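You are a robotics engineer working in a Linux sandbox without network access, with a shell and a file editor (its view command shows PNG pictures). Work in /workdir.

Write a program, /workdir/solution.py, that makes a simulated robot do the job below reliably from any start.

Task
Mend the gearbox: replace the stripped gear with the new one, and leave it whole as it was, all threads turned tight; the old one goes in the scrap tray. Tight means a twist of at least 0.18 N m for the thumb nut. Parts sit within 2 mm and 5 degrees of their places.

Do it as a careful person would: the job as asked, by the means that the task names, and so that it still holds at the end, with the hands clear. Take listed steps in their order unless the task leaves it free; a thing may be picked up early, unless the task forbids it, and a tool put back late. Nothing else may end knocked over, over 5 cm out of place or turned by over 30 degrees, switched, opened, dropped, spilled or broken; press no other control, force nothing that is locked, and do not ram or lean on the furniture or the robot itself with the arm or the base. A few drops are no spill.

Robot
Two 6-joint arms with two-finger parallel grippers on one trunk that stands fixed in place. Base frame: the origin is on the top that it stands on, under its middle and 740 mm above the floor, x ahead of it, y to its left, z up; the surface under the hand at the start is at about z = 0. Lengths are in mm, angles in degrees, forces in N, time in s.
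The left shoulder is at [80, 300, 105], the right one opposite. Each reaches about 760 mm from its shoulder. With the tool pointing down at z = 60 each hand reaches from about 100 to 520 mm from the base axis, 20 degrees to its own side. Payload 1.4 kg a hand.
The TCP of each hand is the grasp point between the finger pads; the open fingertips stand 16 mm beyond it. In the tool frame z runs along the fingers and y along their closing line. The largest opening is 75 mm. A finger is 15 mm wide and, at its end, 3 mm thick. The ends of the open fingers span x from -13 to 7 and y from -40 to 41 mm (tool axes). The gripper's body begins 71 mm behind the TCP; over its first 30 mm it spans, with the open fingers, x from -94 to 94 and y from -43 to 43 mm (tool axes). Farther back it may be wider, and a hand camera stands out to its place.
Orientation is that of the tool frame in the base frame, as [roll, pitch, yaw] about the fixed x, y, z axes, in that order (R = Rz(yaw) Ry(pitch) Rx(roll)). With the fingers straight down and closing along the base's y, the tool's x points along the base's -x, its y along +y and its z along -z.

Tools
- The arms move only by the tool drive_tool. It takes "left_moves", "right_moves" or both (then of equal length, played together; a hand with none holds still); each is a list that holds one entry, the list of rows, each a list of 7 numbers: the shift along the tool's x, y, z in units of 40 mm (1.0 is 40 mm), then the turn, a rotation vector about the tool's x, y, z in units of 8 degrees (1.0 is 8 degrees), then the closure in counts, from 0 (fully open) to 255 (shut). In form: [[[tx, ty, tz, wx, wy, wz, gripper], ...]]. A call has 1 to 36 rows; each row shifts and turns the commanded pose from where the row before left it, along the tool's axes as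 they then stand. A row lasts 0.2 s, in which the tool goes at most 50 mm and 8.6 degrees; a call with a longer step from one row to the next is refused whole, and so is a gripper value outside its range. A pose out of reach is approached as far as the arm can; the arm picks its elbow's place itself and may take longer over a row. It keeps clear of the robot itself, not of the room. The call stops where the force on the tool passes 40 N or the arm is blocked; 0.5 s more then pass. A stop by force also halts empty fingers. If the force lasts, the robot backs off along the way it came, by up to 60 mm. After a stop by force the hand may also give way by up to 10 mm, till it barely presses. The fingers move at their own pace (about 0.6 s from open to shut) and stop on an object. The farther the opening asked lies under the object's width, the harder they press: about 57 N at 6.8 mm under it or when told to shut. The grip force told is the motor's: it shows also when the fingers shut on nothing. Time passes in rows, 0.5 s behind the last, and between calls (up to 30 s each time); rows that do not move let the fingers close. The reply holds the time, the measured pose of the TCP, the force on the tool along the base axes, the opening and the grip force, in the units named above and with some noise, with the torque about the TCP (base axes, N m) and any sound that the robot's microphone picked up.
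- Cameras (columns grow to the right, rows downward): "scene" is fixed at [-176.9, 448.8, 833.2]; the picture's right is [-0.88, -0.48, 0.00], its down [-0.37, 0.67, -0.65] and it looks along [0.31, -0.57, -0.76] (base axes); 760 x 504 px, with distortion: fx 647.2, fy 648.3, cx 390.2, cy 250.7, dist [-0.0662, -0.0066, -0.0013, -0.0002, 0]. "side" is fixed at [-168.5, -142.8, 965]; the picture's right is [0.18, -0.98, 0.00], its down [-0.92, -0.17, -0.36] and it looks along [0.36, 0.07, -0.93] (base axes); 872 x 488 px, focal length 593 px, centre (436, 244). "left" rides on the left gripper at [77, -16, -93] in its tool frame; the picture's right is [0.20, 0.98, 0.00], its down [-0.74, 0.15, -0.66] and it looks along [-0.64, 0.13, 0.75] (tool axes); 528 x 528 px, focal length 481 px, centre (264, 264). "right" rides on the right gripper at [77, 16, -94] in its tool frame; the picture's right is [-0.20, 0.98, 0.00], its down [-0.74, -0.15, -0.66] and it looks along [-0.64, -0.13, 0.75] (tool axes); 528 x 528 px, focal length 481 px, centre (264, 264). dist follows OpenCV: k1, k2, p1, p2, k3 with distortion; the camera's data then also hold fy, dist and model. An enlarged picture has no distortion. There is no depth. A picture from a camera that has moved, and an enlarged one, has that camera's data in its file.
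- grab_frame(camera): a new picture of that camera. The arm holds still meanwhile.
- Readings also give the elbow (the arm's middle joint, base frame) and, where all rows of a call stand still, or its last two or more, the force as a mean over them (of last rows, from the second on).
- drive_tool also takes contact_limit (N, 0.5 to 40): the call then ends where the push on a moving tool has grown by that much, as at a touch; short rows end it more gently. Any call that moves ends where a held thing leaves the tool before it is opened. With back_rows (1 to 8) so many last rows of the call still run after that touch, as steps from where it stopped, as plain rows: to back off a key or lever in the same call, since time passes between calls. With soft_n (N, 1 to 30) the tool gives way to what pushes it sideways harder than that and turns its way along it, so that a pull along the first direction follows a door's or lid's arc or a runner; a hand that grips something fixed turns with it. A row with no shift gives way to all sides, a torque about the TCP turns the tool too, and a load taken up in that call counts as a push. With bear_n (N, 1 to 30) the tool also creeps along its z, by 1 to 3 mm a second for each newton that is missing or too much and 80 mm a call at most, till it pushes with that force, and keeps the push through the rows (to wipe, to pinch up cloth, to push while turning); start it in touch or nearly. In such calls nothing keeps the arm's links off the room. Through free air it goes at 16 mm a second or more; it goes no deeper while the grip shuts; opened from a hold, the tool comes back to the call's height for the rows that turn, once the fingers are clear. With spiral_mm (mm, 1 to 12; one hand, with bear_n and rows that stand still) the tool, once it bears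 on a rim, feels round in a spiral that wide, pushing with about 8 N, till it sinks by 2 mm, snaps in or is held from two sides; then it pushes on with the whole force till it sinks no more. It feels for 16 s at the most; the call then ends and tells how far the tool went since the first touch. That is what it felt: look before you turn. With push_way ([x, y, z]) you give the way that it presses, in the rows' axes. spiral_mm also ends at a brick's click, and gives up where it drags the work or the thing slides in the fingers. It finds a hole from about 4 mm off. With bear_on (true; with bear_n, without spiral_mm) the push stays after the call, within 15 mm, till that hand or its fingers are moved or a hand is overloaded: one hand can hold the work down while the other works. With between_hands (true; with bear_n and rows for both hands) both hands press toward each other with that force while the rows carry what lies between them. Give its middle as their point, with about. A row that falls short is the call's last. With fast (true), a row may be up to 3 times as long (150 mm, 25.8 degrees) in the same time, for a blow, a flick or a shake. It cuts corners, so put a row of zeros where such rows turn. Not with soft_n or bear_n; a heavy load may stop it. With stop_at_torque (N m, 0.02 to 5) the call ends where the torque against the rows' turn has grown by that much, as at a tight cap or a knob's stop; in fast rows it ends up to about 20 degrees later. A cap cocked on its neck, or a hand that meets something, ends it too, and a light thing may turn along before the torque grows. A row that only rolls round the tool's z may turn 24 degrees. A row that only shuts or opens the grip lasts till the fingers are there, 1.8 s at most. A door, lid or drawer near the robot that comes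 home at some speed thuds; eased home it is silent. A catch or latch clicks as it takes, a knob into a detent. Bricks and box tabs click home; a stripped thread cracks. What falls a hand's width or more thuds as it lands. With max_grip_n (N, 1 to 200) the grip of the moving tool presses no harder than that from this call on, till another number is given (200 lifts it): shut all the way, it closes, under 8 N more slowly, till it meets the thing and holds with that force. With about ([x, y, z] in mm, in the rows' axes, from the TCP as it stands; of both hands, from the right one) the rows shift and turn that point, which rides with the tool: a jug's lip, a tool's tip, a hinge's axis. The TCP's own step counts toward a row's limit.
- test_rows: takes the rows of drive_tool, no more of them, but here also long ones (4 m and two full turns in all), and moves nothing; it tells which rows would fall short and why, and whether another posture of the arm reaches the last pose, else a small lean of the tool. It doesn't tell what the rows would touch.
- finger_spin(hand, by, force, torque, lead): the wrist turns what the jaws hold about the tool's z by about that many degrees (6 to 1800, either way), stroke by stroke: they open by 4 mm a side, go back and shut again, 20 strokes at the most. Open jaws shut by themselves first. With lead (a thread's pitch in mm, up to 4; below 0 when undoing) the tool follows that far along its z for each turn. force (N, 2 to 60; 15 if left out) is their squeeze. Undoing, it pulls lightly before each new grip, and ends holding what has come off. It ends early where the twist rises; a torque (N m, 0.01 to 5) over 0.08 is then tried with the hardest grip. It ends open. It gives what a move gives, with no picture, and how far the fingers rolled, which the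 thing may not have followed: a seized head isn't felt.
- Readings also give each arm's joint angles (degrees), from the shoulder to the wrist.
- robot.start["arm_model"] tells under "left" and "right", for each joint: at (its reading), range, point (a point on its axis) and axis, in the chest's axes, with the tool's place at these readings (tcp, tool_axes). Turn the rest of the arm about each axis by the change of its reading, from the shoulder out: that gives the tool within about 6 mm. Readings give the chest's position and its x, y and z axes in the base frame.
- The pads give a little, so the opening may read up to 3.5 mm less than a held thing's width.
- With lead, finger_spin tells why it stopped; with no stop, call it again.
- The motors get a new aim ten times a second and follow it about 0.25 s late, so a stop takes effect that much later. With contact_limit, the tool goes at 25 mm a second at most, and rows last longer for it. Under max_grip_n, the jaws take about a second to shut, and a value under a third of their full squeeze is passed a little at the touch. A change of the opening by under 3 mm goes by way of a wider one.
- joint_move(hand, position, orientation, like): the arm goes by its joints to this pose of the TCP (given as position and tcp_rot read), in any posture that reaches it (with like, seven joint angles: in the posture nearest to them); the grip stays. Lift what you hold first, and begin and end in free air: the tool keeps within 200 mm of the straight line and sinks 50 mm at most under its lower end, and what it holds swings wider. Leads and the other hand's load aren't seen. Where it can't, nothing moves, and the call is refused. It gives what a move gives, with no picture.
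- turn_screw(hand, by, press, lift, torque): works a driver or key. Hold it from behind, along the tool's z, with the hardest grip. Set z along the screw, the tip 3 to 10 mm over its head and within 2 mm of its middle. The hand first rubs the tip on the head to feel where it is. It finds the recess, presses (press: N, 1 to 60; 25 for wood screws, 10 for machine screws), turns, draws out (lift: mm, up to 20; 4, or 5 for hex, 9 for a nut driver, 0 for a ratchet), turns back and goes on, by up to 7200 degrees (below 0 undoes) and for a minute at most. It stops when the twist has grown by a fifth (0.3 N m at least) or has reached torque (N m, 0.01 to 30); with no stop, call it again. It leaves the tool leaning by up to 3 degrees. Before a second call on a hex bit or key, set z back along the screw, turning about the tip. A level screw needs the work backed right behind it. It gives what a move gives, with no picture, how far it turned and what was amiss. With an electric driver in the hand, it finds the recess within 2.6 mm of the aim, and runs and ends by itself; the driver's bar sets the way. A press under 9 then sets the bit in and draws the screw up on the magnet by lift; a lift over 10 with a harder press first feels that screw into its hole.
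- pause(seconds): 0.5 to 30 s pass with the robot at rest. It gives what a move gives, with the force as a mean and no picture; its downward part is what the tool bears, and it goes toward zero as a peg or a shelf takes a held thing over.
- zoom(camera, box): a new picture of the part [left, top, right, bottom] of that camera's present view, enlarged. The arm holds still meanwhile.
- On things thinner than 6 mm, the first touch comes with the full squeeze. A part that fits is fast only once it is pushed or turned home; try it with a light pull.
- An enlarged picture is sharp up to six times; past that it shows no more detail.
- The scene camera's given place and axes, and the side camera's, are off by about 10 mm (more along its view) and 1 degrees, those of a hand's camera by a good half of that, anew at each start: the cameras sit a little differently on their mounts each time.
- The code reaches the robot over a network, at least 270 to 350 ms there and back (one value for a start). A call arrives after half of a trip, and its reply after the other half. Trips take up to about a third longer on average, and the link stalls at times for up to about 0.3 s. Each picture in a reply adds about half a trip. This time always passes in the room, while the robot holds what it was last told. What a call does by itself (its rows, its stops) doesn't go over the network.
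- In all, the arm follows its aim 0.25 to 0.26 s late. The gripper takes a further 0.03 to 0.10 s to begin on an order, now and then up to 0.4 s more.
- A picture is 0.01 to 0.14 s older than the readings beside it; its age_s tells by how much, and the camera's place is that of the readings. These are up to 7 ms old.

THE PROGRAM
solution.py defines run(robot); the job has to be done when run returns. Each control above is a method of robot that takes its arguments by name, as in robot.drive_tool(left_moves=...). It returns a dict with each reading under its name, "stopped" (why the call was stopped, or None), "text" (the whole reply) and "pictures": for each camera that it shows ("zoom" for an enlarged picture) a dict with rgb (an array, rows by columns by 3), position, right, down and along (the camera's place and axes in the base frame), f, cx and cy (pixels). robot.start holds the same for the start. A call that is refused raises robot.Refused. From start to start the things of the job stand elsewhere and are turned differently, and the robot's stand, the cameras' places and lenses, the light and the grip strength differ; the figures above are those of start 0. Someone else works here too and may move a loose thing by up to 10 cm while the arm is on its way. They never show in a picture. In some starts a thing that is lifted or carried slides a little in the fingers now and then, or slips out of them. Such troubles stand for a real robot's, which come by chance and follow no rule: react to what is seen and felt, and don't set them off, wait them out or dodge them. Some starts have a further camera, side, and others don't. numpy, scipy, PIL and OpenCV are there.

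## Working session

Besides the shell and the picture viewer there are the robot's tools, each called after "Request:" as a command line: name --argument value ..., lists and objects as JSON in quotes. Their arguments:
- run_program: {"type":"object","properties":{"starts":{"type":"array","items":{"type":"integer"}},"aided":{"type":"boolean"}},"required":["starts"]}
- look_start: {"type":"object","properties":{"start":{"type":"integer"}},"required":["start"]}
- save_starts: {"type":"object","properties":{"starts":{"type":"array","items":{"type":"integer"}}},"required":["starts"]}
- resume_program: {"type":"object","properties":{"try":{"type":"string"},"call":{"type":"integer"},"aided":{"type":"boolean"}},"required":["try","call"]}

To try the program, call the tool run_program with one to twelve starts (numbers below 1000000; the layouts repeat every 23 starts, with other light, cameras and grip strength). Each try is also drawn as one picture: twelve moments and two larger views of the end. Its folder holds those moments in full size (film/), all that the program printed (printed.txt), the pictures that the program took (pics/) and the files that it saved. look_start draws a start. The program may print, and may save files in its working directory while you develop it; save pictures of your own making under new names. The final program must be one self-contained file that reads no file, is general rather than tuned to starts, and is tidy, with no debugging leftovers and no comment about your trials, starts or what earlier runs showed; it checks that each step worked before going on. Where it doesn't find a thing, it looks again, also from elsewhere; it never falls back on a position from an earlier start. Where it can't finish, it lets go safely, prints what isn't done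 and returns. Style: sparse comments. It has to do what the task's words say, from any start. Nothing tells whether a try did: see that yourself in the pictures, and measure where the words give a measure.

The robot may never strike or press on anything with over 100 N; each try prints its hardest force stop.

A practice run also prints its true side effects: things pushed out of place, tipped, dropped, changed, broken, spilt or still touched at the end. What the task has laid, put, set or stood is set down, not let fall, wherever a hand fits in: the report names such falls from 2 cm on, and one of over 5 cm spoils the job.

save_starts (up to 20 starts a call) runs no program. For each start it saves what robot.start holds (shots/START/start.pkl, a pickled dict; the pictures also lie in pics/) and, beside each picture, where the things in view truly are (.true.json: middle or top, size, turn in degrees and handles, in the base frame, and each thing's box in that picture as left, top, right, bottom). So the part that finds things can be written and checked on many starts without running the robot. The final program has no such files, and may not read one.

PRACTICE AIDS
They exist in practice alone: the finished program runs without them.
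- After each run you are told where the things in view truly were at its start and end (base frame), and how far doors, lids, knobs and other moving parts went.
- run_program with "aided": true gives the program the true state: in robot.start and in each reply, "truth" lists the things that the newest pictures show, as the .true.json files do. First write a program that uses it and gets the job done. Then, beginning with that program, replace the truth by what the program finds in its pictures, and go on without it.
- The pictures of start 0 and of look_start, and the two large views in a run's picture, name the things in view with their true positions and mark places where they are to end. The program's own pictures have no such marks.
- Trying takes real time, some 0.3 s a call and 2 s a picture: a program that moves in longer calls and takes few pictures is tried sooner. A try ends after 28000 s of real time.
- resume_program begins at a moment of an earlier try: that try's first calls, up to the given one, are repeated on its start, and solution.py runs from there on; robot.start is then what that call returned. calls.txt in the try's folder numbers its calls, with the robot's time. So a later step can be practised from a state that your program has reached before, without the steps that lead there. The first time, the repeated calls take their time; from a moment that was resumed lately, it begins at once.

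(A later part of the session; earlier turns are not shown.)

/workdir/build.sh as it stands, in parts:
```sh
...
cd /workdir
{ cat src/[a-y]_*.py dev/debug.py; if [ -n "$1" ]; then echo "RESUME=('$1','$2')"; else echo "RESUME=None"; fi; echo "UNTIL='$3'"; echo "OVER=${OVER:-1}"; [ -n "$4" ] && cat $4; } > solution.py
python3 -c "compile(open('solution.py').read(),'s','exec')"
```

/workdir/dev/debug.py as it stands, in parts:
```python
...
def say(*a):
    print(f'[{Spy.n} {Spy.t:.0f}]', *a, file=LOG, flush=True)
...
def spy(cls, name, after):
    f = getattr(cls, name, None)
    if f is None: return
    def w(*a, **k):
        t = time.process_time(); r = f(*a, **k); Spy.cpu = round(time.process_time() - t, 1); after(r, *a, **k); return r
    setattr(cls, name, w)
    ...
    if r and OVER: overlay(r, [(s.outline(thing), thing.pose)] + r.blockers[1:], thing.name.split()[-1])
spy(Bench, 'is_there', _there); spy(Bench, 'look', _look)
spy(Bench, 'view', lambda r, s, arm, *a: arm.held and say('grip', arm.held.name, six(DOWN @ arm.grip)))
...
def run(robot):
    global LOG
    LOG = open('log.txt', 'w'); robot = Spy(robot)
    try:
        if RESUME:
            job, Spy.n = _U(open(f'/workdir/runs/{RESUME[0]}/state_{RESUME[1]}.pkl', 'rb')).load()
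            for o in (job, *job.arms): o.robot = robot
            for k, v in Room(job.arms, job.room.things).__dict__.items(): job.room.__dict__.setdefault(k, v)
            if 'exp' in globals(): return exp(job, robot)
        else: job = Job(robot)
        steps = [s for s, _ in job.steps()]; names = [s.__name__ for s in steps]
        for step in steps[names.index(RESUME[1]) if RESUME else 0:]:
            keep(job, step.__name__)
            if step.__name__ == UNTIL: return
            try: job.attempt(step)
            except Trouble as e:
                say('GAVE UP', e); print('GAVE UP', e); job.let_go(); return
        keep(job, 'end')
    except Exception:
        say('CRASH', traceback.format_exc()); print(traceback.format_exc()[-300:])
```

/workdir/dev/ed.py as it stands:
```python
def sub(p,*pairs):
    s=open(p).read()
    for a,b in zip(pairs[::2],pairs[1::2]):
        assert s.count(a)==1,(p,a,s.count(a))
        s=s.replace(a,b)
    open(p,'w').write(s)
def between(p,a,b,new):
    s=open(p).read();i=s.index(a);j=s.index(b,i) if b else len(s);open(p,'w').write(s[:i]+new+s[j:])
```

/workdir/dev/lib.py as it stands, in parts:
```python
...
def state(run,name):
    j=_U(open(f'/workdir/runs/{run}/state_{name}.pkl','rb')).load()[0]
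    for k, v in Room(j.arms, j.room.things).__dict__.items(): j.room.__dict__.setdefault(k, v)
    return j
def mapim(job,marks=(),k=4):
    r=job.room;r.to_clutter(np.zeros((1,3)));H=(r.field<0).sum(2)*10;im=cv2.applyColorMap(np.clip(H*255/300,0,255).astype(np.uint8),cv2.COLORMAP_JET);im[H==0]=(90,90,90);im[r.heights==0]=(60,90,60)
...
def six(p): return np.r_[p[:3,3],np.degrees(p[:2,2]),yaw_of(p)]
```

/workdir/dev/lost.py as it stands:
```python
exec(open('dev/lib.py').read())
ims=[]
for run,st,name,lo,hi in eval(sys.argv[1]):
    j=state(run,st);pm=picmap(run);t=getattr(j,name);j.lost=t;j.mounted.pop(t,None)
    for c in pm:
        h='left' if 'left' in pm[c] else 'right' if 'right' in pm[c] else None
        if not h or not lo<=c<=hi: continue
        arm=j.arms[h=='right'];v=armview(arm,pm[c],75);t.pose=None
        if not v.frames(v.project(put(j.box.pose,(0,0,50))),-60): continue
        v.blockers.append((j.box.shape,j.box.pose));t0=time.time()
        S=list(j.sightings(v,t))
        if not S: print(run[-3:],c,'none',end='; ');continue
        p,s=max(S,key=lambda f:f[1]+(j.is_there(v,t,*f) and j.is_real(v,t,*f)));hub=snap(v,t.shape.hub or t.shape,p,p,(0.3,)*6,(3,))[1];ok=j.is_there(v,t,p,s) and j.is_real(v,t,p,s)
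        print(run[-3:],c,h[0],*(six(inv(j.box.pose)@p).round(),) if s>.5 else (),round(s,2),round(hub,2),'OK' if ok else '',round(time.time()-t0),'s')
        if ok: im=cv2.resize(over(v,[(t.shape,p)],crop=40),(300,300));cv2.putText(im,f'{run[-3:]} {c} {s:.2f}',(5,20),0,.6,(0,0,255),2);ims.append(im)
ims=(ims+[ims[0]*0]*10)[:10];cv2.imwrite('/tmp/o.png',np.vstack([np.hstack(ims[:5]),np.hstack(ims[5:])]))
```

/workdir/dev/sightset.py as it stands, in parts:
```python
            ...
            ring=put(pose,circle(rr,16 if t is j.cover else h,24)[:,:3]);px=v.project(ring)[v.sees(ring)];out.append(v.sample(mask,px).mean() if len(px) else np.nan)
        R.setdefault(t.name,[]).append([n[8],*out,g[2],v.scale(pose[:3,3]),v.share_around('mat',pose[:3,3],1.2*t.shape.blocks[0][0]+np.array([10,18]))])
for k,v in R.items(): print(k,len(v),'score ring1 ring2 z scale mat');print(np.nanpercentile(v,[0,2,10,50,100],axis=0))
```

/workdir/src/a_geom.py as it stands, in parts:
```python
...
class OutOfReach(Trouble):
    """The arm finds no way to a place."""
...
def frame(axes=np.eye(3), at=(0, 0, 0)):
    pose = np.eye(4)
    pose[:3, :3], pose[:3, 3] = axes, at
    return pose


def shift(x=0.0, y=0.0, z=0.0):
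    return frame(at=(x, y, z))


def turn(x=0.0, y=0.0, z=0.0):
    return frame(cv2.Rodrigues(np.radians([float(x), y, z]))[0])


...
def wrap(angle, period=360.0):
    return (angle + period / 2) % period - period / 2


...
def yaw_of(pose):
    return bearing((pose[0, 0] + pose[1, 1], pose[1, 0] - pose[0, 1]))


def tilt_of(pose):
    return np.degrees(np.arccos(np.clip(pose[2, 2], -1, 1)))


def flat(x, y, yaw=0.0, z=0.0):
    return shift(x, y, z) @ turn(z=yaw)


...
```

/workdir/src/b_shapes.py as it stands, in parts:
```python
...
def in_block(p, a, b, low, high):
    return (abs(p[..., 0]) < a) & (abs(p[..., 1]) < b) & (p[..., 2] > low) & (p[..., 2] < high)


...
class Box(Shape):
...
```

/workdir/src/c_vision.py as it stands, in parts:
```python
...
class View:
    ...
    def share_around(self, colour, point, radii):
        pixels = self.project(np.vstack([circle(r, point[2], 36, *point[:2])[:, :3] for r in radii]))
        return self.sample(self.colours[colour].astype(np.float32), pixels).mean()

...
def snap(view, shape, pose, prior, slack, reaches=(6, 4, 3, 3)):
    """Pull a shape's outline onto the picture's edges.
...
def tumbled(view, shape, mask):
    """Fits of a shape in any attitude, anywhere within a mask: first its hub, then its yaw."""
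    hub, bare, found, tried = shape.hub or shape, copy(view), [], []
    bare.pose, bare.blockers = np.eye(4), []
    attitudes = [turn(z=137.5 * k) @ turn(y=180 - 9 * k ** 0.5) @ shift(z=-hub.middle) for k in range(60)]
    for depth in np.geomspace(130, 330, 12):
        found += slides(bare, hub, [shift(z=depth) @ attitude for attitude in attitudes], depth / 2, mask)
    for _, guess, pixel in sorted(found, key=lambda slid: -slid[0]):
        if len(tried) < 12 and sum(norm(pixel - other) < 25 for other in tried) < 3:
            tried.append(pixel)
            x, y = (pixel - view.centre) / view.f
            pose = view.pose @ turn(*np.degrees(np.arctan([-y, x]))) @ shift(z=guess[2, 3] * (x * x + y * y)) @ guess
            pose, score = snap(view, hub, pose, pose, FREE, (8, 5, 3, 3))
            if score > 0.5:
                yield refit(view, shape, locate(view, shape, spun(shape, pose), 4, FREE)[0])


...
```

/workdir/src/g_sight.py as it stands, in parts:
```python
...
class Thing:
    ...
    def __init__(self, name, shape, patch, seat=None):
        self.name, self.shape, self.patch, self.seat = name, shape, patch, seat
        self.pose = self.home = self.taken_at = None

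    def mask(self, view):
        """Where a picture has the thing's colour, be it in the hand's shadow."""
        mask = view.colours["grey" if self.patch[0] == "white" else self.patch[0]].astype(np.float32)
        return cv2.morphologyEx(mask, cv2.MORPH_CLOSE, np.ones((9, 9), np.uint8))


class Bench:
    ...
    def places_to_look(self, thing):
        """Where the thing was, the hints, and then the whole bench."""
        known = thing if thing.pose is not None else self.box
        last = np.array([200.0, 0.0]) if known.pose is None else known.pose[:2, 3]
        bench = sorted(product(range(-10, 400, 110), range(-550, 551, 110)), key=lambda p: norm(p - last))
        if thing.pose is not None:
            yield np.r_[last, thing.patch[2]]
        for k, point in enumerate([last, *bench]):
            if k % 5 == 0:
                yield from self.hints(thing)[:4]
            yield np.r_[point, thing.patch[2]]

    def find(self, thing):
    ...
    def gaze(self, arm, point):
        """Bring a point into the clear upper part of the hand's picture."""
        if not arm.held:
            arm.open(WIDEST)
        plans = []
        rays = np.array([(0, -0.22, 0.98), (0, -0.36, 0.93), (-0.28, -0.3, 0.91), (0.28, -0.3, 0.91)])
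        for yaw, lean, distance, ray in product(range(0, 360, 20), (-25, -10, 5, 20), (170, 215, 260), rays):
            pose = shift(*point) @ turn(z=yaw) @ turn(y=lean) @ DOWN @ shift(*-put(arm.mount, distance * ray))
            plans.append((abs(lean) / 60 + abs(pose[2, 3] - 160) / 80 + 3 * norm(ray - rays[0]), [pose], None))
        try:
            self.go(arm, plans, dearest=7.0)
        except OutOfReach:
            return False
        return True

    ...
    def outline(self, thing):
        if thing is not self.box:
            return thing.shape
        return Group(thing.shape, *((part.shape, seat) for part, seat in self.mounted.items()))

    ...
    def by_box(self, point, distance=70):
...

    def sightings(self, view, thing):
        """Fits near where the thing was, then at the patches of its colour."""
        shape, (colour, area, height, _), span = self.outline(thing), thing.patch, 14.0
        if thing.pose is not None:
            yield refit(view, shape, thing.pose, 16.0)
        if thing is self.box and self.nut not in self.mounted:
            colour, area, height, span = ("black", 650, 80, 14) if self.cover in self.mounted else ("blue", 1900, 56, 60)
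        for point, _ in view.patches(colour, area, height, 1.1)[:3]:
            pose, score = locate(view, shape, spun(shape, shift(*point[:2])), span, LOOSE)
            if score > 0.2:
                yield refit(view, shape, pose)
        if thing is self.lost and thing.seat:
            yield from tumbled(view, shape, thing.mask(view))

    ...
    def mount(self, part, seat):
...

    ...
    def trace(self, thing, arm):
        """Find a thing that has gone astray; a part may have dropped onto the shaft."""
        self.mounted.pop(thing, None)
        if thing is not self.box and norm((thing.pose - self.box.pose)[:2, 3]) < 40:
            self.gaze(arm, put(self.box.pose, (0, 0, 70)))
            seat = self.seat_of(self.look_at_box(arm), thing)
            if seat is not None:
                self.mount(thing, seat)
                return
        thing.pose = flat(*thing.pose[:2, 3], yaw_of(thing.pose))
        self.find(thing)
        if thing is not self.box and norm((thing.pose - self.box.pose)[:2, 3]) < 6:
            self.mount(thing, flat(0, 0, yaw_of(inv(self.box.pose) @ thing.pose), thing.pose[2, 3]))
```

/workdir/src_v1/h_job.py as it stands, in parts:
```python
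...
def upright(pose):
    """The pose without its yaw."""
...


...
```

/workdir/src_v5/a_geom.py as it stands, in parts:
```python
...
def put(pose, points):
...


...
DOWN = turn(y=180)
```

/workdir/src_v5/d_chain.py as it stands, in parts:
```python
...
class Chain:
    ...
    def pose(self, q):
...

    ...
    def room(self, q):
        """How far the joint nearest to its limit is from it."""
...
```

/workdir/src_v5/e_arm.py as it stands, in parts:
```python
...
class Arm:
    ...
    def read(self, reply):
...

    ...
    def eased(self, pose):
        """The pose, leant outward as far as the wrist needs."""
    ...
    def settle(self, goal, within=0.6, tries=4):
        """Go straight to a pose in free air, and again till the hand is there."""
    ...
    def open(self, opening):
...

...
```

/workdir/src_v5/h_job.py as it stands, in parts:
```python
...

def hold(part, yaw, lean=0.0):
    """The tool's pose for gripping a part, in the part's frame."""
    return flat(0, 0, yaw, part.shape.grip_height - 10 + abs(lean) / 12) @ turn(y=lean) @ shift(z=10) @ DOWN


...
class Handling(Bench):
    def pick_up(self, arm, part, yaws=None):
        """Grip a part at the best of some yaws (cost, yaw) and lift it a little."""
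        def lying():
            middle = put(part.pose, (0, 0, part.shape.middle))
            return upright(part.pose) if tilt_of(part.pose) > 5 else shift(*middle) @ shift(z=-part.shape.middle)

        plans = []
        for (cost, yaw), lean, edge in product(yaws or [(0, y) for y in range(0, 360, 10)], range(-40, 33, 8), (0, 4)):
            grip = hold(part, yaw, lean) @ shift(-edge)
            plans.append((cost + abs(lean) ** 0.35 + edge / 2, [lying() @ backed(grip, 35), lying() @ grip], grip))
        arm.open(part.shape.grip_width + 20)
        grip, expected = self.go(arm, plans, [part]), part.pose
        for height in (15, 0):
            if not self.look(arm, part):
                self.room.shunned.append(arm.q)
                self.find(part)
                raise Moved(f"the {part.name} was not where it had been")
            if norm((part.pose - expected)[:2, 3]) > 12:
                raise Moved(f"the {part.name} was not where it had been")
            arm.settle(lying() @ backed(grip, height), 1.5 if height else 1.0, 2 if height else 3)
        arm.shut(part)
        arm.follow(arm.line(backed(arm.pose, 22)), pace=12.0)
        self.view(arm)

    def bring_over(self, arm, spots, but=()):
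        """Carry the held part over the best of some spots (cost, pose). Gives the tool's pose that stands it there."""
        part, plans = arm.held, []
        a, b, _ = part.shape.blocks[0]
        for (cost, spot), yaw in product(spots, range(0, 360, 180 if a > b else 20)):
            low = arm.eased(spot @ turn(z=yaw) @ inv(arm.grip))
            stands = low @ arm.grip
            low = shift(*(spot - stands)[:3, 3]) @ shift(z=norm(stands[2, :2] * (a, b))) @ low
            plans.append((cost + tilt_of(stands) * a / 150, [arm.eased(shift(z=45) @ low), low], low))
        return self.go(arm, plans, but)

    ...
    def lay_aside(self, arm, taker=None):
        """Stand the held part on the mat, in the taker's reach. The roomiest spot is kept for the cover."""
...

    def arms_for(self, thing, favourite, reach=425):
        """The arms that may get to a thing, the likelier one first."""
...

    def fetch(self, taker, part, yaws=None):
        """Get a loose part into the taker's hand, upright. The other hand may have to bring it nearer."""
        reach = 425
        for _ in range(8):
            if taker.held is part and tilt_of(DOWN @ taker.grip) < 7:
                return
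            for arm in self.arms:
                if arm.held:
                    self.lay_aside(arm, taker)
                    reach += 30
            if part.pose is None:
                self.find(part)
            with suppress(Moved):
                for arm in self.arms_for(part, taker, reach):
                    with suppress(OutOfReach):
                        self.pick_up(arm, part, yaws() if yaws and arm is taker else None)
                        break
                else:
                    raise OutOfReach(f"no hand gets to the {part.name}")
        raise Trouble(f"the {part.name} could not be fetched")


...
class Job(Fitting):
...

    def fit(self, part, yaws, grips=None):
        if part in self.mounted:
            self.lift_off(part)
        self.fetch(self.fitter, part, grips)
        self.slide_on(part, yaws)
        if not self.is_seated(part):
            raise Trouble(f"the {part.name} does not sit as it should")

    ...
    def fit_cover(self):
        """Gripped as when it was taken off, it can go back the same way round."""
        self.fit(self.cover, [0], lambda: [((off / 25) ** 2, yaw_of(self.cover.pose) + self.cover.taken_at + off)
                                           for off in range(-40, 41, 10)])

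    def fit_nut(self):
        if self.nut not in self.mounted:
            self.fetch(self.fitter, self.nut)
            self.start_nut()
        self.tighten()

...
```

View /tmp/o.png

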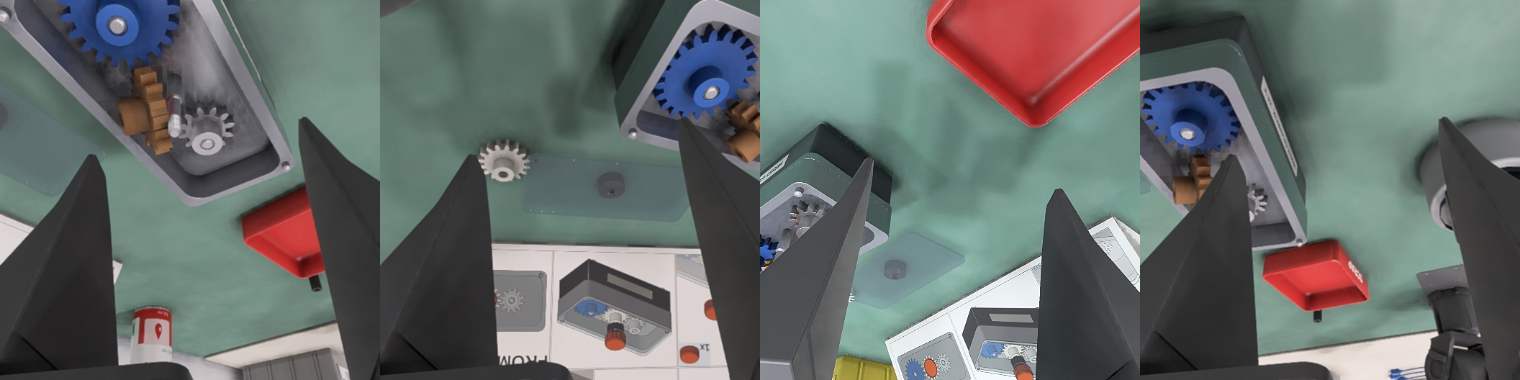

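```bash
cd /workdir && cat > /tmp/e.py <<'EOF'
exec(open('dev/ed.py').read())
sub('src/c_vision.py','''turn(y=180 - 9 * k ** 0.5) @ shift(z=-hub.middle) for k in range(60)]''','''turn(y=180 - 9.5 * k ** 0.5) @ shift(z=-hub.middle) for k in range(100)]''')
between('src/h_job.py','def hold(part','        arm.open(part.shape.grip_width + 20)','''STEEPEST = 41.0  # lean of the tool at which its body is still clear of the mat


def hold(part, yaw, lean=0.0):
    """The tool's pose for gripping a part, in the part's frame."""
    height = part.shape.grip_height - 10 + min(abs(lean), STEEPEST) / 12
    return flat(0, 0, yaw, height) @ turn(y=lean) @ shift(z=10) @ DOWN


def backed(tool, distance):
    return tool @ shift(-distance / 5, 0, -distance)


def righted(tool):
    axis = np.cross(tool[:3, 2], (0, 0, -1))
    return turn(*axis / (norm(axis) + 1e-9) * max(tilt_of(tool @ DOWN) - STEEPEST, 0)) @ tool


class Handling(Bench):
    def grips(self, part, wanted, insistence):
        """Ways to grip a loose part as it lies, with their costs."""
        edges = put(self.box.pose, self.outline(self.box).edges(np.array([200.0, 0, 200]))[:, :3])
        for off, lean, edge in product(range(-180, 180, 10), range(-80, 33, 8), (0, 4)):
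            grip = hold(part, yaw_of(part.pose) + (wanted or 0) + off, lean) @ shift(-edge)
            tool = part.stance() @ grip
            if tilt_of(tool @ DOWN) < STEEPEST:
                snags = in_block(put(shift(5) @ inv(tool), edges), 15, part.shape.grip_width / 2 + 18, -60, 18).sum()
                unwanted = 0 if wanted is None else min((off / 25) ** 2, insistence)
                yield abs(lean) ** 0.35 + edge / 2 + 2 * snags ** 0.5 + unwanted, grip

    def pick_up(self, arm, part, grips):
        """Grip a part in the best of some ways and lift it a little."""
        plans = [(cost, [part.stance() @ backed(grip, 35), part.stance() @ grip], grip) for cost, grip in grips]
''')
sub('src/h_job.py','arm.settle(lying() @ backed','arm.settle(part.stance() @ backed',
'''            low = arm.eased(spot @ turn(z=yaw) @ inv(arm.grip))
''','''            low = arm.eased(spot @ turn(z=yaw) @ righted(inv(arm.grip)))
''')
between('src/h_job.py','    def fetch(','''                else:
                    raise OutOfReach(f"no hand''','''    def fetch(self, taker, part, wanted=None):
        """Get a loose part into the taker's hand, upright and at any wanted yaw. It may have to be moved first."""
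        reach = 425
        for count in range(1, 9):
            if taker.held is part and tilt_of(DOWN @ taker.grip) < 7:
                if wanted is None or abs(wrap(yaw_of(inv(taker.grip) @ DOWN) - wanted)) < 48:
                    return
            for arm in self.arms:
                if arm.held:
                    self.lay_aside(arm, taker)
                    reach += 30
            if part.pose is None:
                self.find(part)
            with suppress(Moved):
                for arm in self.arms_for(part, taker, reach):
                    with suppress(OutOfReach):
                        self.pick_up(arm, part, self.grips(part, wanted if arm is taker else None, 5 * count))
                        break
''')
sub('src/h_job.py','''                unwanted = 0 if wanted is None else min((off / 25) ** 2, insistence)
''','''                unwanted = 0 if wanted is None else (off / 25) ** 2 if abs(off) < 45 else insistence
''','''    def fit(self, part, yaws, grips=None):''','''    def fit(self, part, yaws, wanted=None):''','self.fetch(self.fitter, part, grips)','self.fetch(self.fitter, part, wanted)')
between('src/h_job.py','        self.fit(self.cover, [0], lambda','    def fit_nut','''        self.fit(self.cover, [0], self.cover.taken_at)

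''')
sub('src/g_sight.py','''        self.pose = self.home = self.taken_at = None
''','''        self.pose = self.home = self.taken_at = None
        self.fallen = False

    def stance(self):
        """Its pose without the yaw, and level unless it clearly leans."""
        middle = put(self.pose, (0, 0, self.shape.middle))
        return upright(self.pose) if tilt_of(self.pose) > 5 else shift(*middle) @ shift(z=-self.shape.middle)
''','''        if thing is self.lost and thing.seat:
''','''        if thing.fallen:
''','''            yield np.r_[last, thing.patch[2]]
''','''            yield np.r_[last, thing.patch[2]]
        if thing.fallen and self.by_box(thing.pose[:3, 3], 200):
            yield from put(self.box.pose, [(0, 0, 70), (0, 75, 25), (0, -75, 25), (115, 0, 25), (-115, 0, 25)])
''','''        """Where the thing was, the hints, and then the whole bench."""''','''        """Where the thing was, round the box if it fell near it, the hints, and then the whole bench."""''',
'''        plans = []
        rays = np.array([(0, -0.22''','''        if self.by_box(point, 0):
            point = np.r_[point[:2], Box.middle]
        plans = []
        rays = np.array([(0, -0.22''','''            plans.append((abs(lean) / 60 + abs(pose[2, 3] - 160) / 80 + 3 * norm(ray - rays[0]), [pose], None))
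''','''            cost = abs(lean) / 60 + abs(pose[2, 3] - 160) / 80 + 3 * norm(ray - rays[0])
            sight = put(pose, arm.mount[:3, 3]) - point
            if point[2] < 40 and self.by_box(point + sight * (70 - point[2]) / sight[2], 40):
                cost += 1.5
            plans.append((cost, [pose], None))
''','''        self.mounted.pop(thing, None)
''','''        self.mounted.pop(thing, None)
        thing.fallen = thing is not self.box
''','''norm((thing.pose - self.box.pose)[:2, 3]) < 6:''','''norm((thing.pose - self.box.pose)[:2, 3]) < 6 and tilt_of(thing.pose) < 8:''')
sub('dev/lost.py','j.lost=t;','t.fallen=True;')
sub('dev/lib.py','''    return j
''','''    for t in j.room.things: t.__dict__.setdefault('fallen',False)
    return j
''')
sub('dev/debug.py','''            if 'exp' in globals()''','''            for t in job.room.things: t.__dict__.setdefault('fallen', False)
            if 'exp' in globals()''','''spy(Bench, 'is_there', _there);''','''spy(Bench, 'is_real', lambda r, s, v, t, p, sc: r or say('   not real', t.name, six(p), round(sc, 2), round(snap(v, t.shape.hub or t.shape, p, p, (0.3,) * 6, (3,))[1], 2)))
spy(Bench, 'is_there', _there);''')
sub('dev/sightset.py',"v.share_around('mat',pose[:3,3],1.2*t.shape.blocks[0][0]+np.array([10,18]))","snap(v,t.shape.hub or t.shape,pose,pose,(0.3,)*6,(3,))[1]","[0,2,10,50,100]","[0,2,50]")
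EOF
python3 /tmp/e.py; python3 dev/sightset.py; python3 dev/lost.py "[('031_start423','scrap_old_gear','old',165,167),('031_start419','remove_cover','cover',220,228)]" 2>&1 | tail -4
```

```text
thumb nut 151 score ring1 ring2 z scale mat
[[ 0.69  1.    1.   -3.9   1.57  0.68]
 [ 0.75  1.    1.   -3.6   2.16  0.73]
 [ 0.8   1.    1.    0.8   3.09  0.8 ]]
cover 154 score ring1 ring2 z scale mat
[[ 0.77  0.58  0.7  -3.1   1.77  0.79]
 [ 0.81  1.    0.98 -2.09  1.82  0.82]
 [ 0.87  1.    1.   -0.5   3.03  0.86]]
stripped gear 156 score ring1 ring2 z scale mat
[[ 0.63  0.75  0.46 -4.4   2.67  0.65]
 [ 0.75  0.92  0.73 -2.8   2.69  0.72]
 [ 0.81  1.    0.99  1.25  2.98  0.84]]
new gear 192 score ring1 ring2 z scale mat
[[ 0.82  0.67  0.6  -2.8   1.63  0.61]
 [ 0.84  1.    1.   -1.7   1.77  0.63]
 [ 0.91  1.    1.    1.    2.96  0.81]]
423 167 r [ -3.  30.  52. -25. -51.  56.] 0.57 0.52  5 s
419 221 r [  23.  -48.   40.   -0.  -56. -180.] 0.8 0.85 OK 8 s
419 227 r [252.  34. -39.  52. -25.   9.] 0.78 0.59  9 s
```

```bash
cd /workdir && ls && wc -l src/*.py src_v5/*.py && cat src/a_geom.py src/b_shapes.py
```

```text
build.sh
dev
last.sh
lg.sh
mont.py
pics
runs
shots
sm.sh
solution.py
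src
src_v1
src_v2
src_v3
src_v4
src_v5
start0
tr.py
v
   118 src/a_geom.py
   175 src/b_shapes.py
   276 src/c_vision.py
    44 src/d_chain.py
   184 src/e_arm.py
   178 src/f_room.py
   289 src/g_sight.py
   495 src/h_job.py
   117 src_v5/a_geom.py
   159 src_v5/b_shapes.py
   246 src_v5/c_vision.py
    44 src_v5/d_chain.py
   184 src_v5/e_arm.py
   178 src_v5/f_room.py
   256 src_v5/g_sight.py
   482 src_v5/h_job.py
  3425 total
"""Mend the gearbox: swap the stripped gear for the new one and close the box again.

Lengths are in mm, angles in degrees, poses are 4 x 4 matrices in the base frame.
Every part's frame has its origin in the middle of its underside, with z up.
"""
import re
from contextlib import suppress
from copy import copy
from functools import cache, cached_property
from heapq import heappop, heappush
from itertools import groupby, product

import cv2
import numpy as np
from numpy.linalg import inv, norm
from scipy.ndimage import distance_transform_edt, grey_opening, map_coordinates
from scipy.optimize import least_squares
from scipy.spatial.transform import Rotation

TIGHT = 0.18  # N m


class Trouble(Exception):
    """A step did not work."""


class OutOfReach(Trouble):
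    """The arm finds no way to a place."""


class Bumped(Trouble):
    """The arm met something where the way seemed free."""


class Moved(Trouble):
    """A thing is no longer where it was."""


class Slipped(Trouble):
    """A part is no longer in the fingers, or where it was put."""

    def __init__(self, part, message):
        super().__init__(message)
        self.part = part


# ---------------------------------------------------------------- poses

def frame(axes=np.eye(3), at=(0, 0, 0)):
    pose = np.eye(4)
    pose[:3, :3], pose[:3, 3] = axes, at
    return pose


def shift(x=0.0, y=0.0, z=0.0):
    return frame(at=(x, y, z))


def turn(x=0.0, y=0.0, z=0.0):
    return frame(cv2.Rodrigues(np.radians([float(x), y, z]))[0])


def twist(pose):
    """The shift and the rotation vector of a pose."""
    return np.r_[pose[:3, 3], Rotation.from_matrix(pose[:3, :3]).as_rotvec(degrees=True)]


def untwist(six):
    return shift(*six[:3]) @ turn(*six[3:])


def put(pose, points):
    return np.asarray(points, float) @ pose[:3, :3].T + pose[:3, 3]


def blend(a, b, share):
    return a @ untwist(share * twist(inv(a) @ b))


def wrap(angle, period=360.0):
    return (angle + period / 2) % period - period / 2


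def bearing(vector):
    return np.degrees(np.arctan2(vector[1], vector[0]))


def yaw_of(pose):
    return bearing((pose[0, 0] + pose[1, 1], pose[1, 0] - pose[0, 1]))


def tilt_of(pose):
    return np.degrees(np.arccos(np.clip(pose[2, 2], -1, 1)))


def flat(x, y, yaw=0.0, z=0.0):
    return shift(x, y, z) @ turn(z=yaw)


def upright(pose):
    """The pose without its yaw."""
    return pose @ turn(z=-yaw_of(pose))


def to_segment(points, a, b):
    along = np.subtract(b, a)
    share = np.clip((points - a) @ along / (along @ along), 0, 1)
    return norm(points - a - share[:, None] * along, axis=1)


def to_block(points, pose, a, b, top):
    over = abs(put(inv(pose), points)) - (a, b, top)
    return norm(np.maximum(over, 0), axis=-1) + np.minimum(over.max(-1), 0)


DOWN = turn(y=180)


# ---------------------------------------------------------------- shapes
# A shape gives samples of its edges (point and tangent) and tells which points are inside it.

def polyline(corners, spacing):
    corners = np.array(corners, float)
    samples = []
    for a, b in zip(corners, corners[1:]):
        count = max(1, round(norm(b - a) / spacing))
        points = a + (np.arange(count)[:, None] + 0.5) / count * (b - a)
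        samples.append(np.c_[points, np.tile((b - a) / norm(b - a), (count, 1))])
    return np.vstack(samples)


def circle(radius, z, count, x=0.0, y=0.0):
    angle = (np.arange(count) + 0.5) * 2 * np.pi / count
    c, s = np.cos(angle), np.sin(angle)
    return np.c_[x + radius * c, y + radius * s, 0 * c + z, -s, c, 0 * c]


def flanks(eye, radius, low, high, spacing=1.5):
    """The two outlines of an upright cylinder."""
    half = np.arccos(min(1.0, radius / (norm(eye[:2]) + 1e-9)))
    angles = np.arctan2(eye[1], eye[0]) + np.array([half, -half])
    return np.vstack([polyline([(x, y, low), (x, y, high)], spacing)
                      for x, y in radius * np.c_[np.cos(angles), np.sin(angles)]])


def rounded(a, b, radius, z, spacing=3.0):
    corners = circle(radius, z, 20)
    corners[:, :2] += np.sign(corners[:, :2]) * (a - radius, b - radius)
    long = [polyline([(radius - a, y, z), (a - radius, y, z)], spacing) for y in (b, -b)]
    short = [polyline([(x, radius - b, z), (x, b - radius, z)], spacing) for x in (a, -a)]
    return np.vstack([corners, *long, *short])


def in_cylinder(p, radius, low, high, x=0.0):
    return ((p[..., 0] - x) ** 2 + p[..., 1] ** 2 < radius ** 2) & (p[..., 2] > low) & (p[..., 2] < high)


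def in_block(p, a, b, low, high):
    return (abs(p[..., 0]) < a) & (abs(p[..., 1]) < b) & (p[..., 2] > low) & (p[..., 2] < high)


def carried(pose, edges):
    return np.c_[put(pose, edges[:, :3]), edges[:, 3:] @ pose[:3, :3].T]


class Shape:
    middle = 0.0    # height of the point that a fit turns about
    faint = 5.0     # the slope of brightness that counts as half an edge
    detail = 1.0    # step of the coarse search
    period = 360.0  # turn after which it looks the same; 0 for a round thing
    rough = 1.0     # how inexact a fit is, compared with the box's
    blocks = ()     # half length, half width and height of the room that it takes
    hub = None      # its round part, unless it is round as a whole


class Group(Shape):
    """Shapes that are fixed to the first one."""

    def __init__(self, first, *others):
        self.members = [(first, np.eye(4)), *others]
        self.middle, self.faint, self.detail = first.middle, first.faint, first.detail

    def edges(self, eye):
        return np.vstack([carried(pose, shape.edges(put(inv(pose), eye))) for shape, pose in self.members])

    def inside(self, p):
        return np.any([shape.inside(put(inv(pose), p)) for shape, pose in self.members], axis=0)


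class Fingers(Shape):
    def __init__(self, opening):
        self.opening = opening

    def inside(self, p):
        x, out, z = p[..., 0], abs(p[..., 1]) - self.opening / 2, p[..., 2]
        thick = np.maximum(6.0 - 0.18 * z, 3.2 - 0.42 * z)
        return (z < 16.8) & (x < 7) & (x > 0.9 * z - 20.5) & (out > -1.2) & (out < thick)


class FingerOutline(Fingers):
    detail = 0.8

    def edges(self, eye):
        one = np.vstack([polyline([(6.26, 19, -40), (6.21, 7.39, -12)], 1.9),
                         polyline([(5.99, 6.11, -5), (6.08, 2.68, 14)], 1.0),
                         polyline([(6.15, 2.2, 15.62), (6.15, 1.2, 15.62)], 0.33),
                         polyline([(2.5, -0.27, 15.95), (-4.5, -0.27, 15.95)], 0.7),
                         polyline([(-6.71, -0.69, 14), (-46.5, 1.57, -30)], 1.65)])
        one[:, 1] += self.opening / 2
        return np.vstack([one, one * (1, -1, 1, 1, -1, 1)])

    def inside(self, p):
        return np.zeros(p.shape[:-1], bool)


class Hub(Shape):
    middle, faint, period = 12.0, 2.0, 0.0

    def __init__(self, radius, bore, low, high):
        self.radius, self.low, self.high = radius, low, high
        self.rims = np.vstack([circle(radius, high, 48), circle(radius, low, 48), circle(bore, high, 16)])

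    def edges(self, eye):
        return np.vstack([self.rims, flanks(eye, self.radius, self.low + 1, self.high - 1)])

    def inside(self, p):
        return in_cylinder(p, self.radius - 0.2, self.low + 0.1, self.high - 0.3)


class Gear(Shape):
    middle, faint, detail, rough = 10.0, 4.0, 0.7, 4.0
    blocks, grip_height, grip_width = [(21, 21, 20)], 26.0, 18.0
    hub = Hub(8.95, 4.35, 8, 20)

    def __init__(self, teeth):
        self.period, self.radius = 360 / teeth, 1.25 * teeth + 2.5
        tip = self.radius
        side = polyline([(tip - 5.55, 1.75, 8), (tip - 2.95, 2, 8), (tip, 0.78, 8)], 1.45)
        tooth = np.vstack([side, side * (1, -1, 1, 1, -1, 1), (tip, 0, 8, 0, 1, 0)])
        self.outline = np.vstack([*(carried(turn(z=k * self.period), tooth) for k in range(teeth)),
                                  circle(tip - 5.55, 8, teeth), circle(8.95, 20, 32), circle(4.35, 20, 16)])

    def edges(self, eye):
        return np.vstack([self.outline, flanks(eye, 8.95, 9, 19)])

    def inside(self, p):
        return in_cylinder(p, self.radius - 1.5, 0, 7.8) | in_cylinder(p, 8.7, 0, 19.6)


class Nut(Shape):
    middle, period, rough = 14.0, 0.0, 10.0
    blocks, grip_height, grip_width = [(15, 15, 18)], 20.0, 32.0

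    def edges(self, eye):
        rims = ((15.7, 5.8), (15.58, 16.8), (15.15, 17.8), (14.22, 18.9))
        return np.vstack([*(circle(radius, z, 48) for radius, z in rims), flanks(eye, 15.83, 7, 16)])

    def inside(self, p):
        return in_cylinder(p, 15.3, 5.9, 17.3)


class Cover(Shape):
    middle, faint, period, rough = 10.0, 2.0, 180.0, 2.0
    blocks, grip_height, grip_width = [(82, 40, 4), (12, 12, 16)], 21.5, 26.0
    hub = Hub(13, 3.6, 4, 16)

    def edges(self, eye):
        return np.vstack([rounded(82, 40, 8, 4), rounded(82, 40, 8, 0), self.hub.edges(eye)])

    def inside(self, p):
        return self.hub.inside(p)


class Box(Shape):
    middle, detail = 68.0, 1.5
    blocks, stud = [(82, 40, 74), (3, 3, 91)], 91.0
    neighbours = ((12, -35.5), (20, 45.5))  # teeth and x of the gears that stay

    def edges(self, eye):
        return np.vstack([rounded(82, 40, 8.1, 68), rounded(77.26, 33.19, 12.5, 68),
                          rounded(77.26, 33.19, 12.5, 46.2, 8), flanks(eye, 2.9, 70, 89),
                          *(circle(8.95, 65.9, 24, x) for _, x in self.neighbours)])

    def inside(self, p):
        walls = in_block(p, 79, 39, 0, 67.7) & ~in_block(p, 78, 33.8, 45, 70)
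        hubs = [in_cylinder(p, 8.6, 0, 65.5, x) | in_cylinder(p, 1.25 * n, 0, 53.5, x) for n, x in self.neighbours]
        return walls | hubs[0] | hubs[1]


class Tray(Shape):
    period, blocks, floor = 180.0, [(65, 50, 30)], 4.0
```

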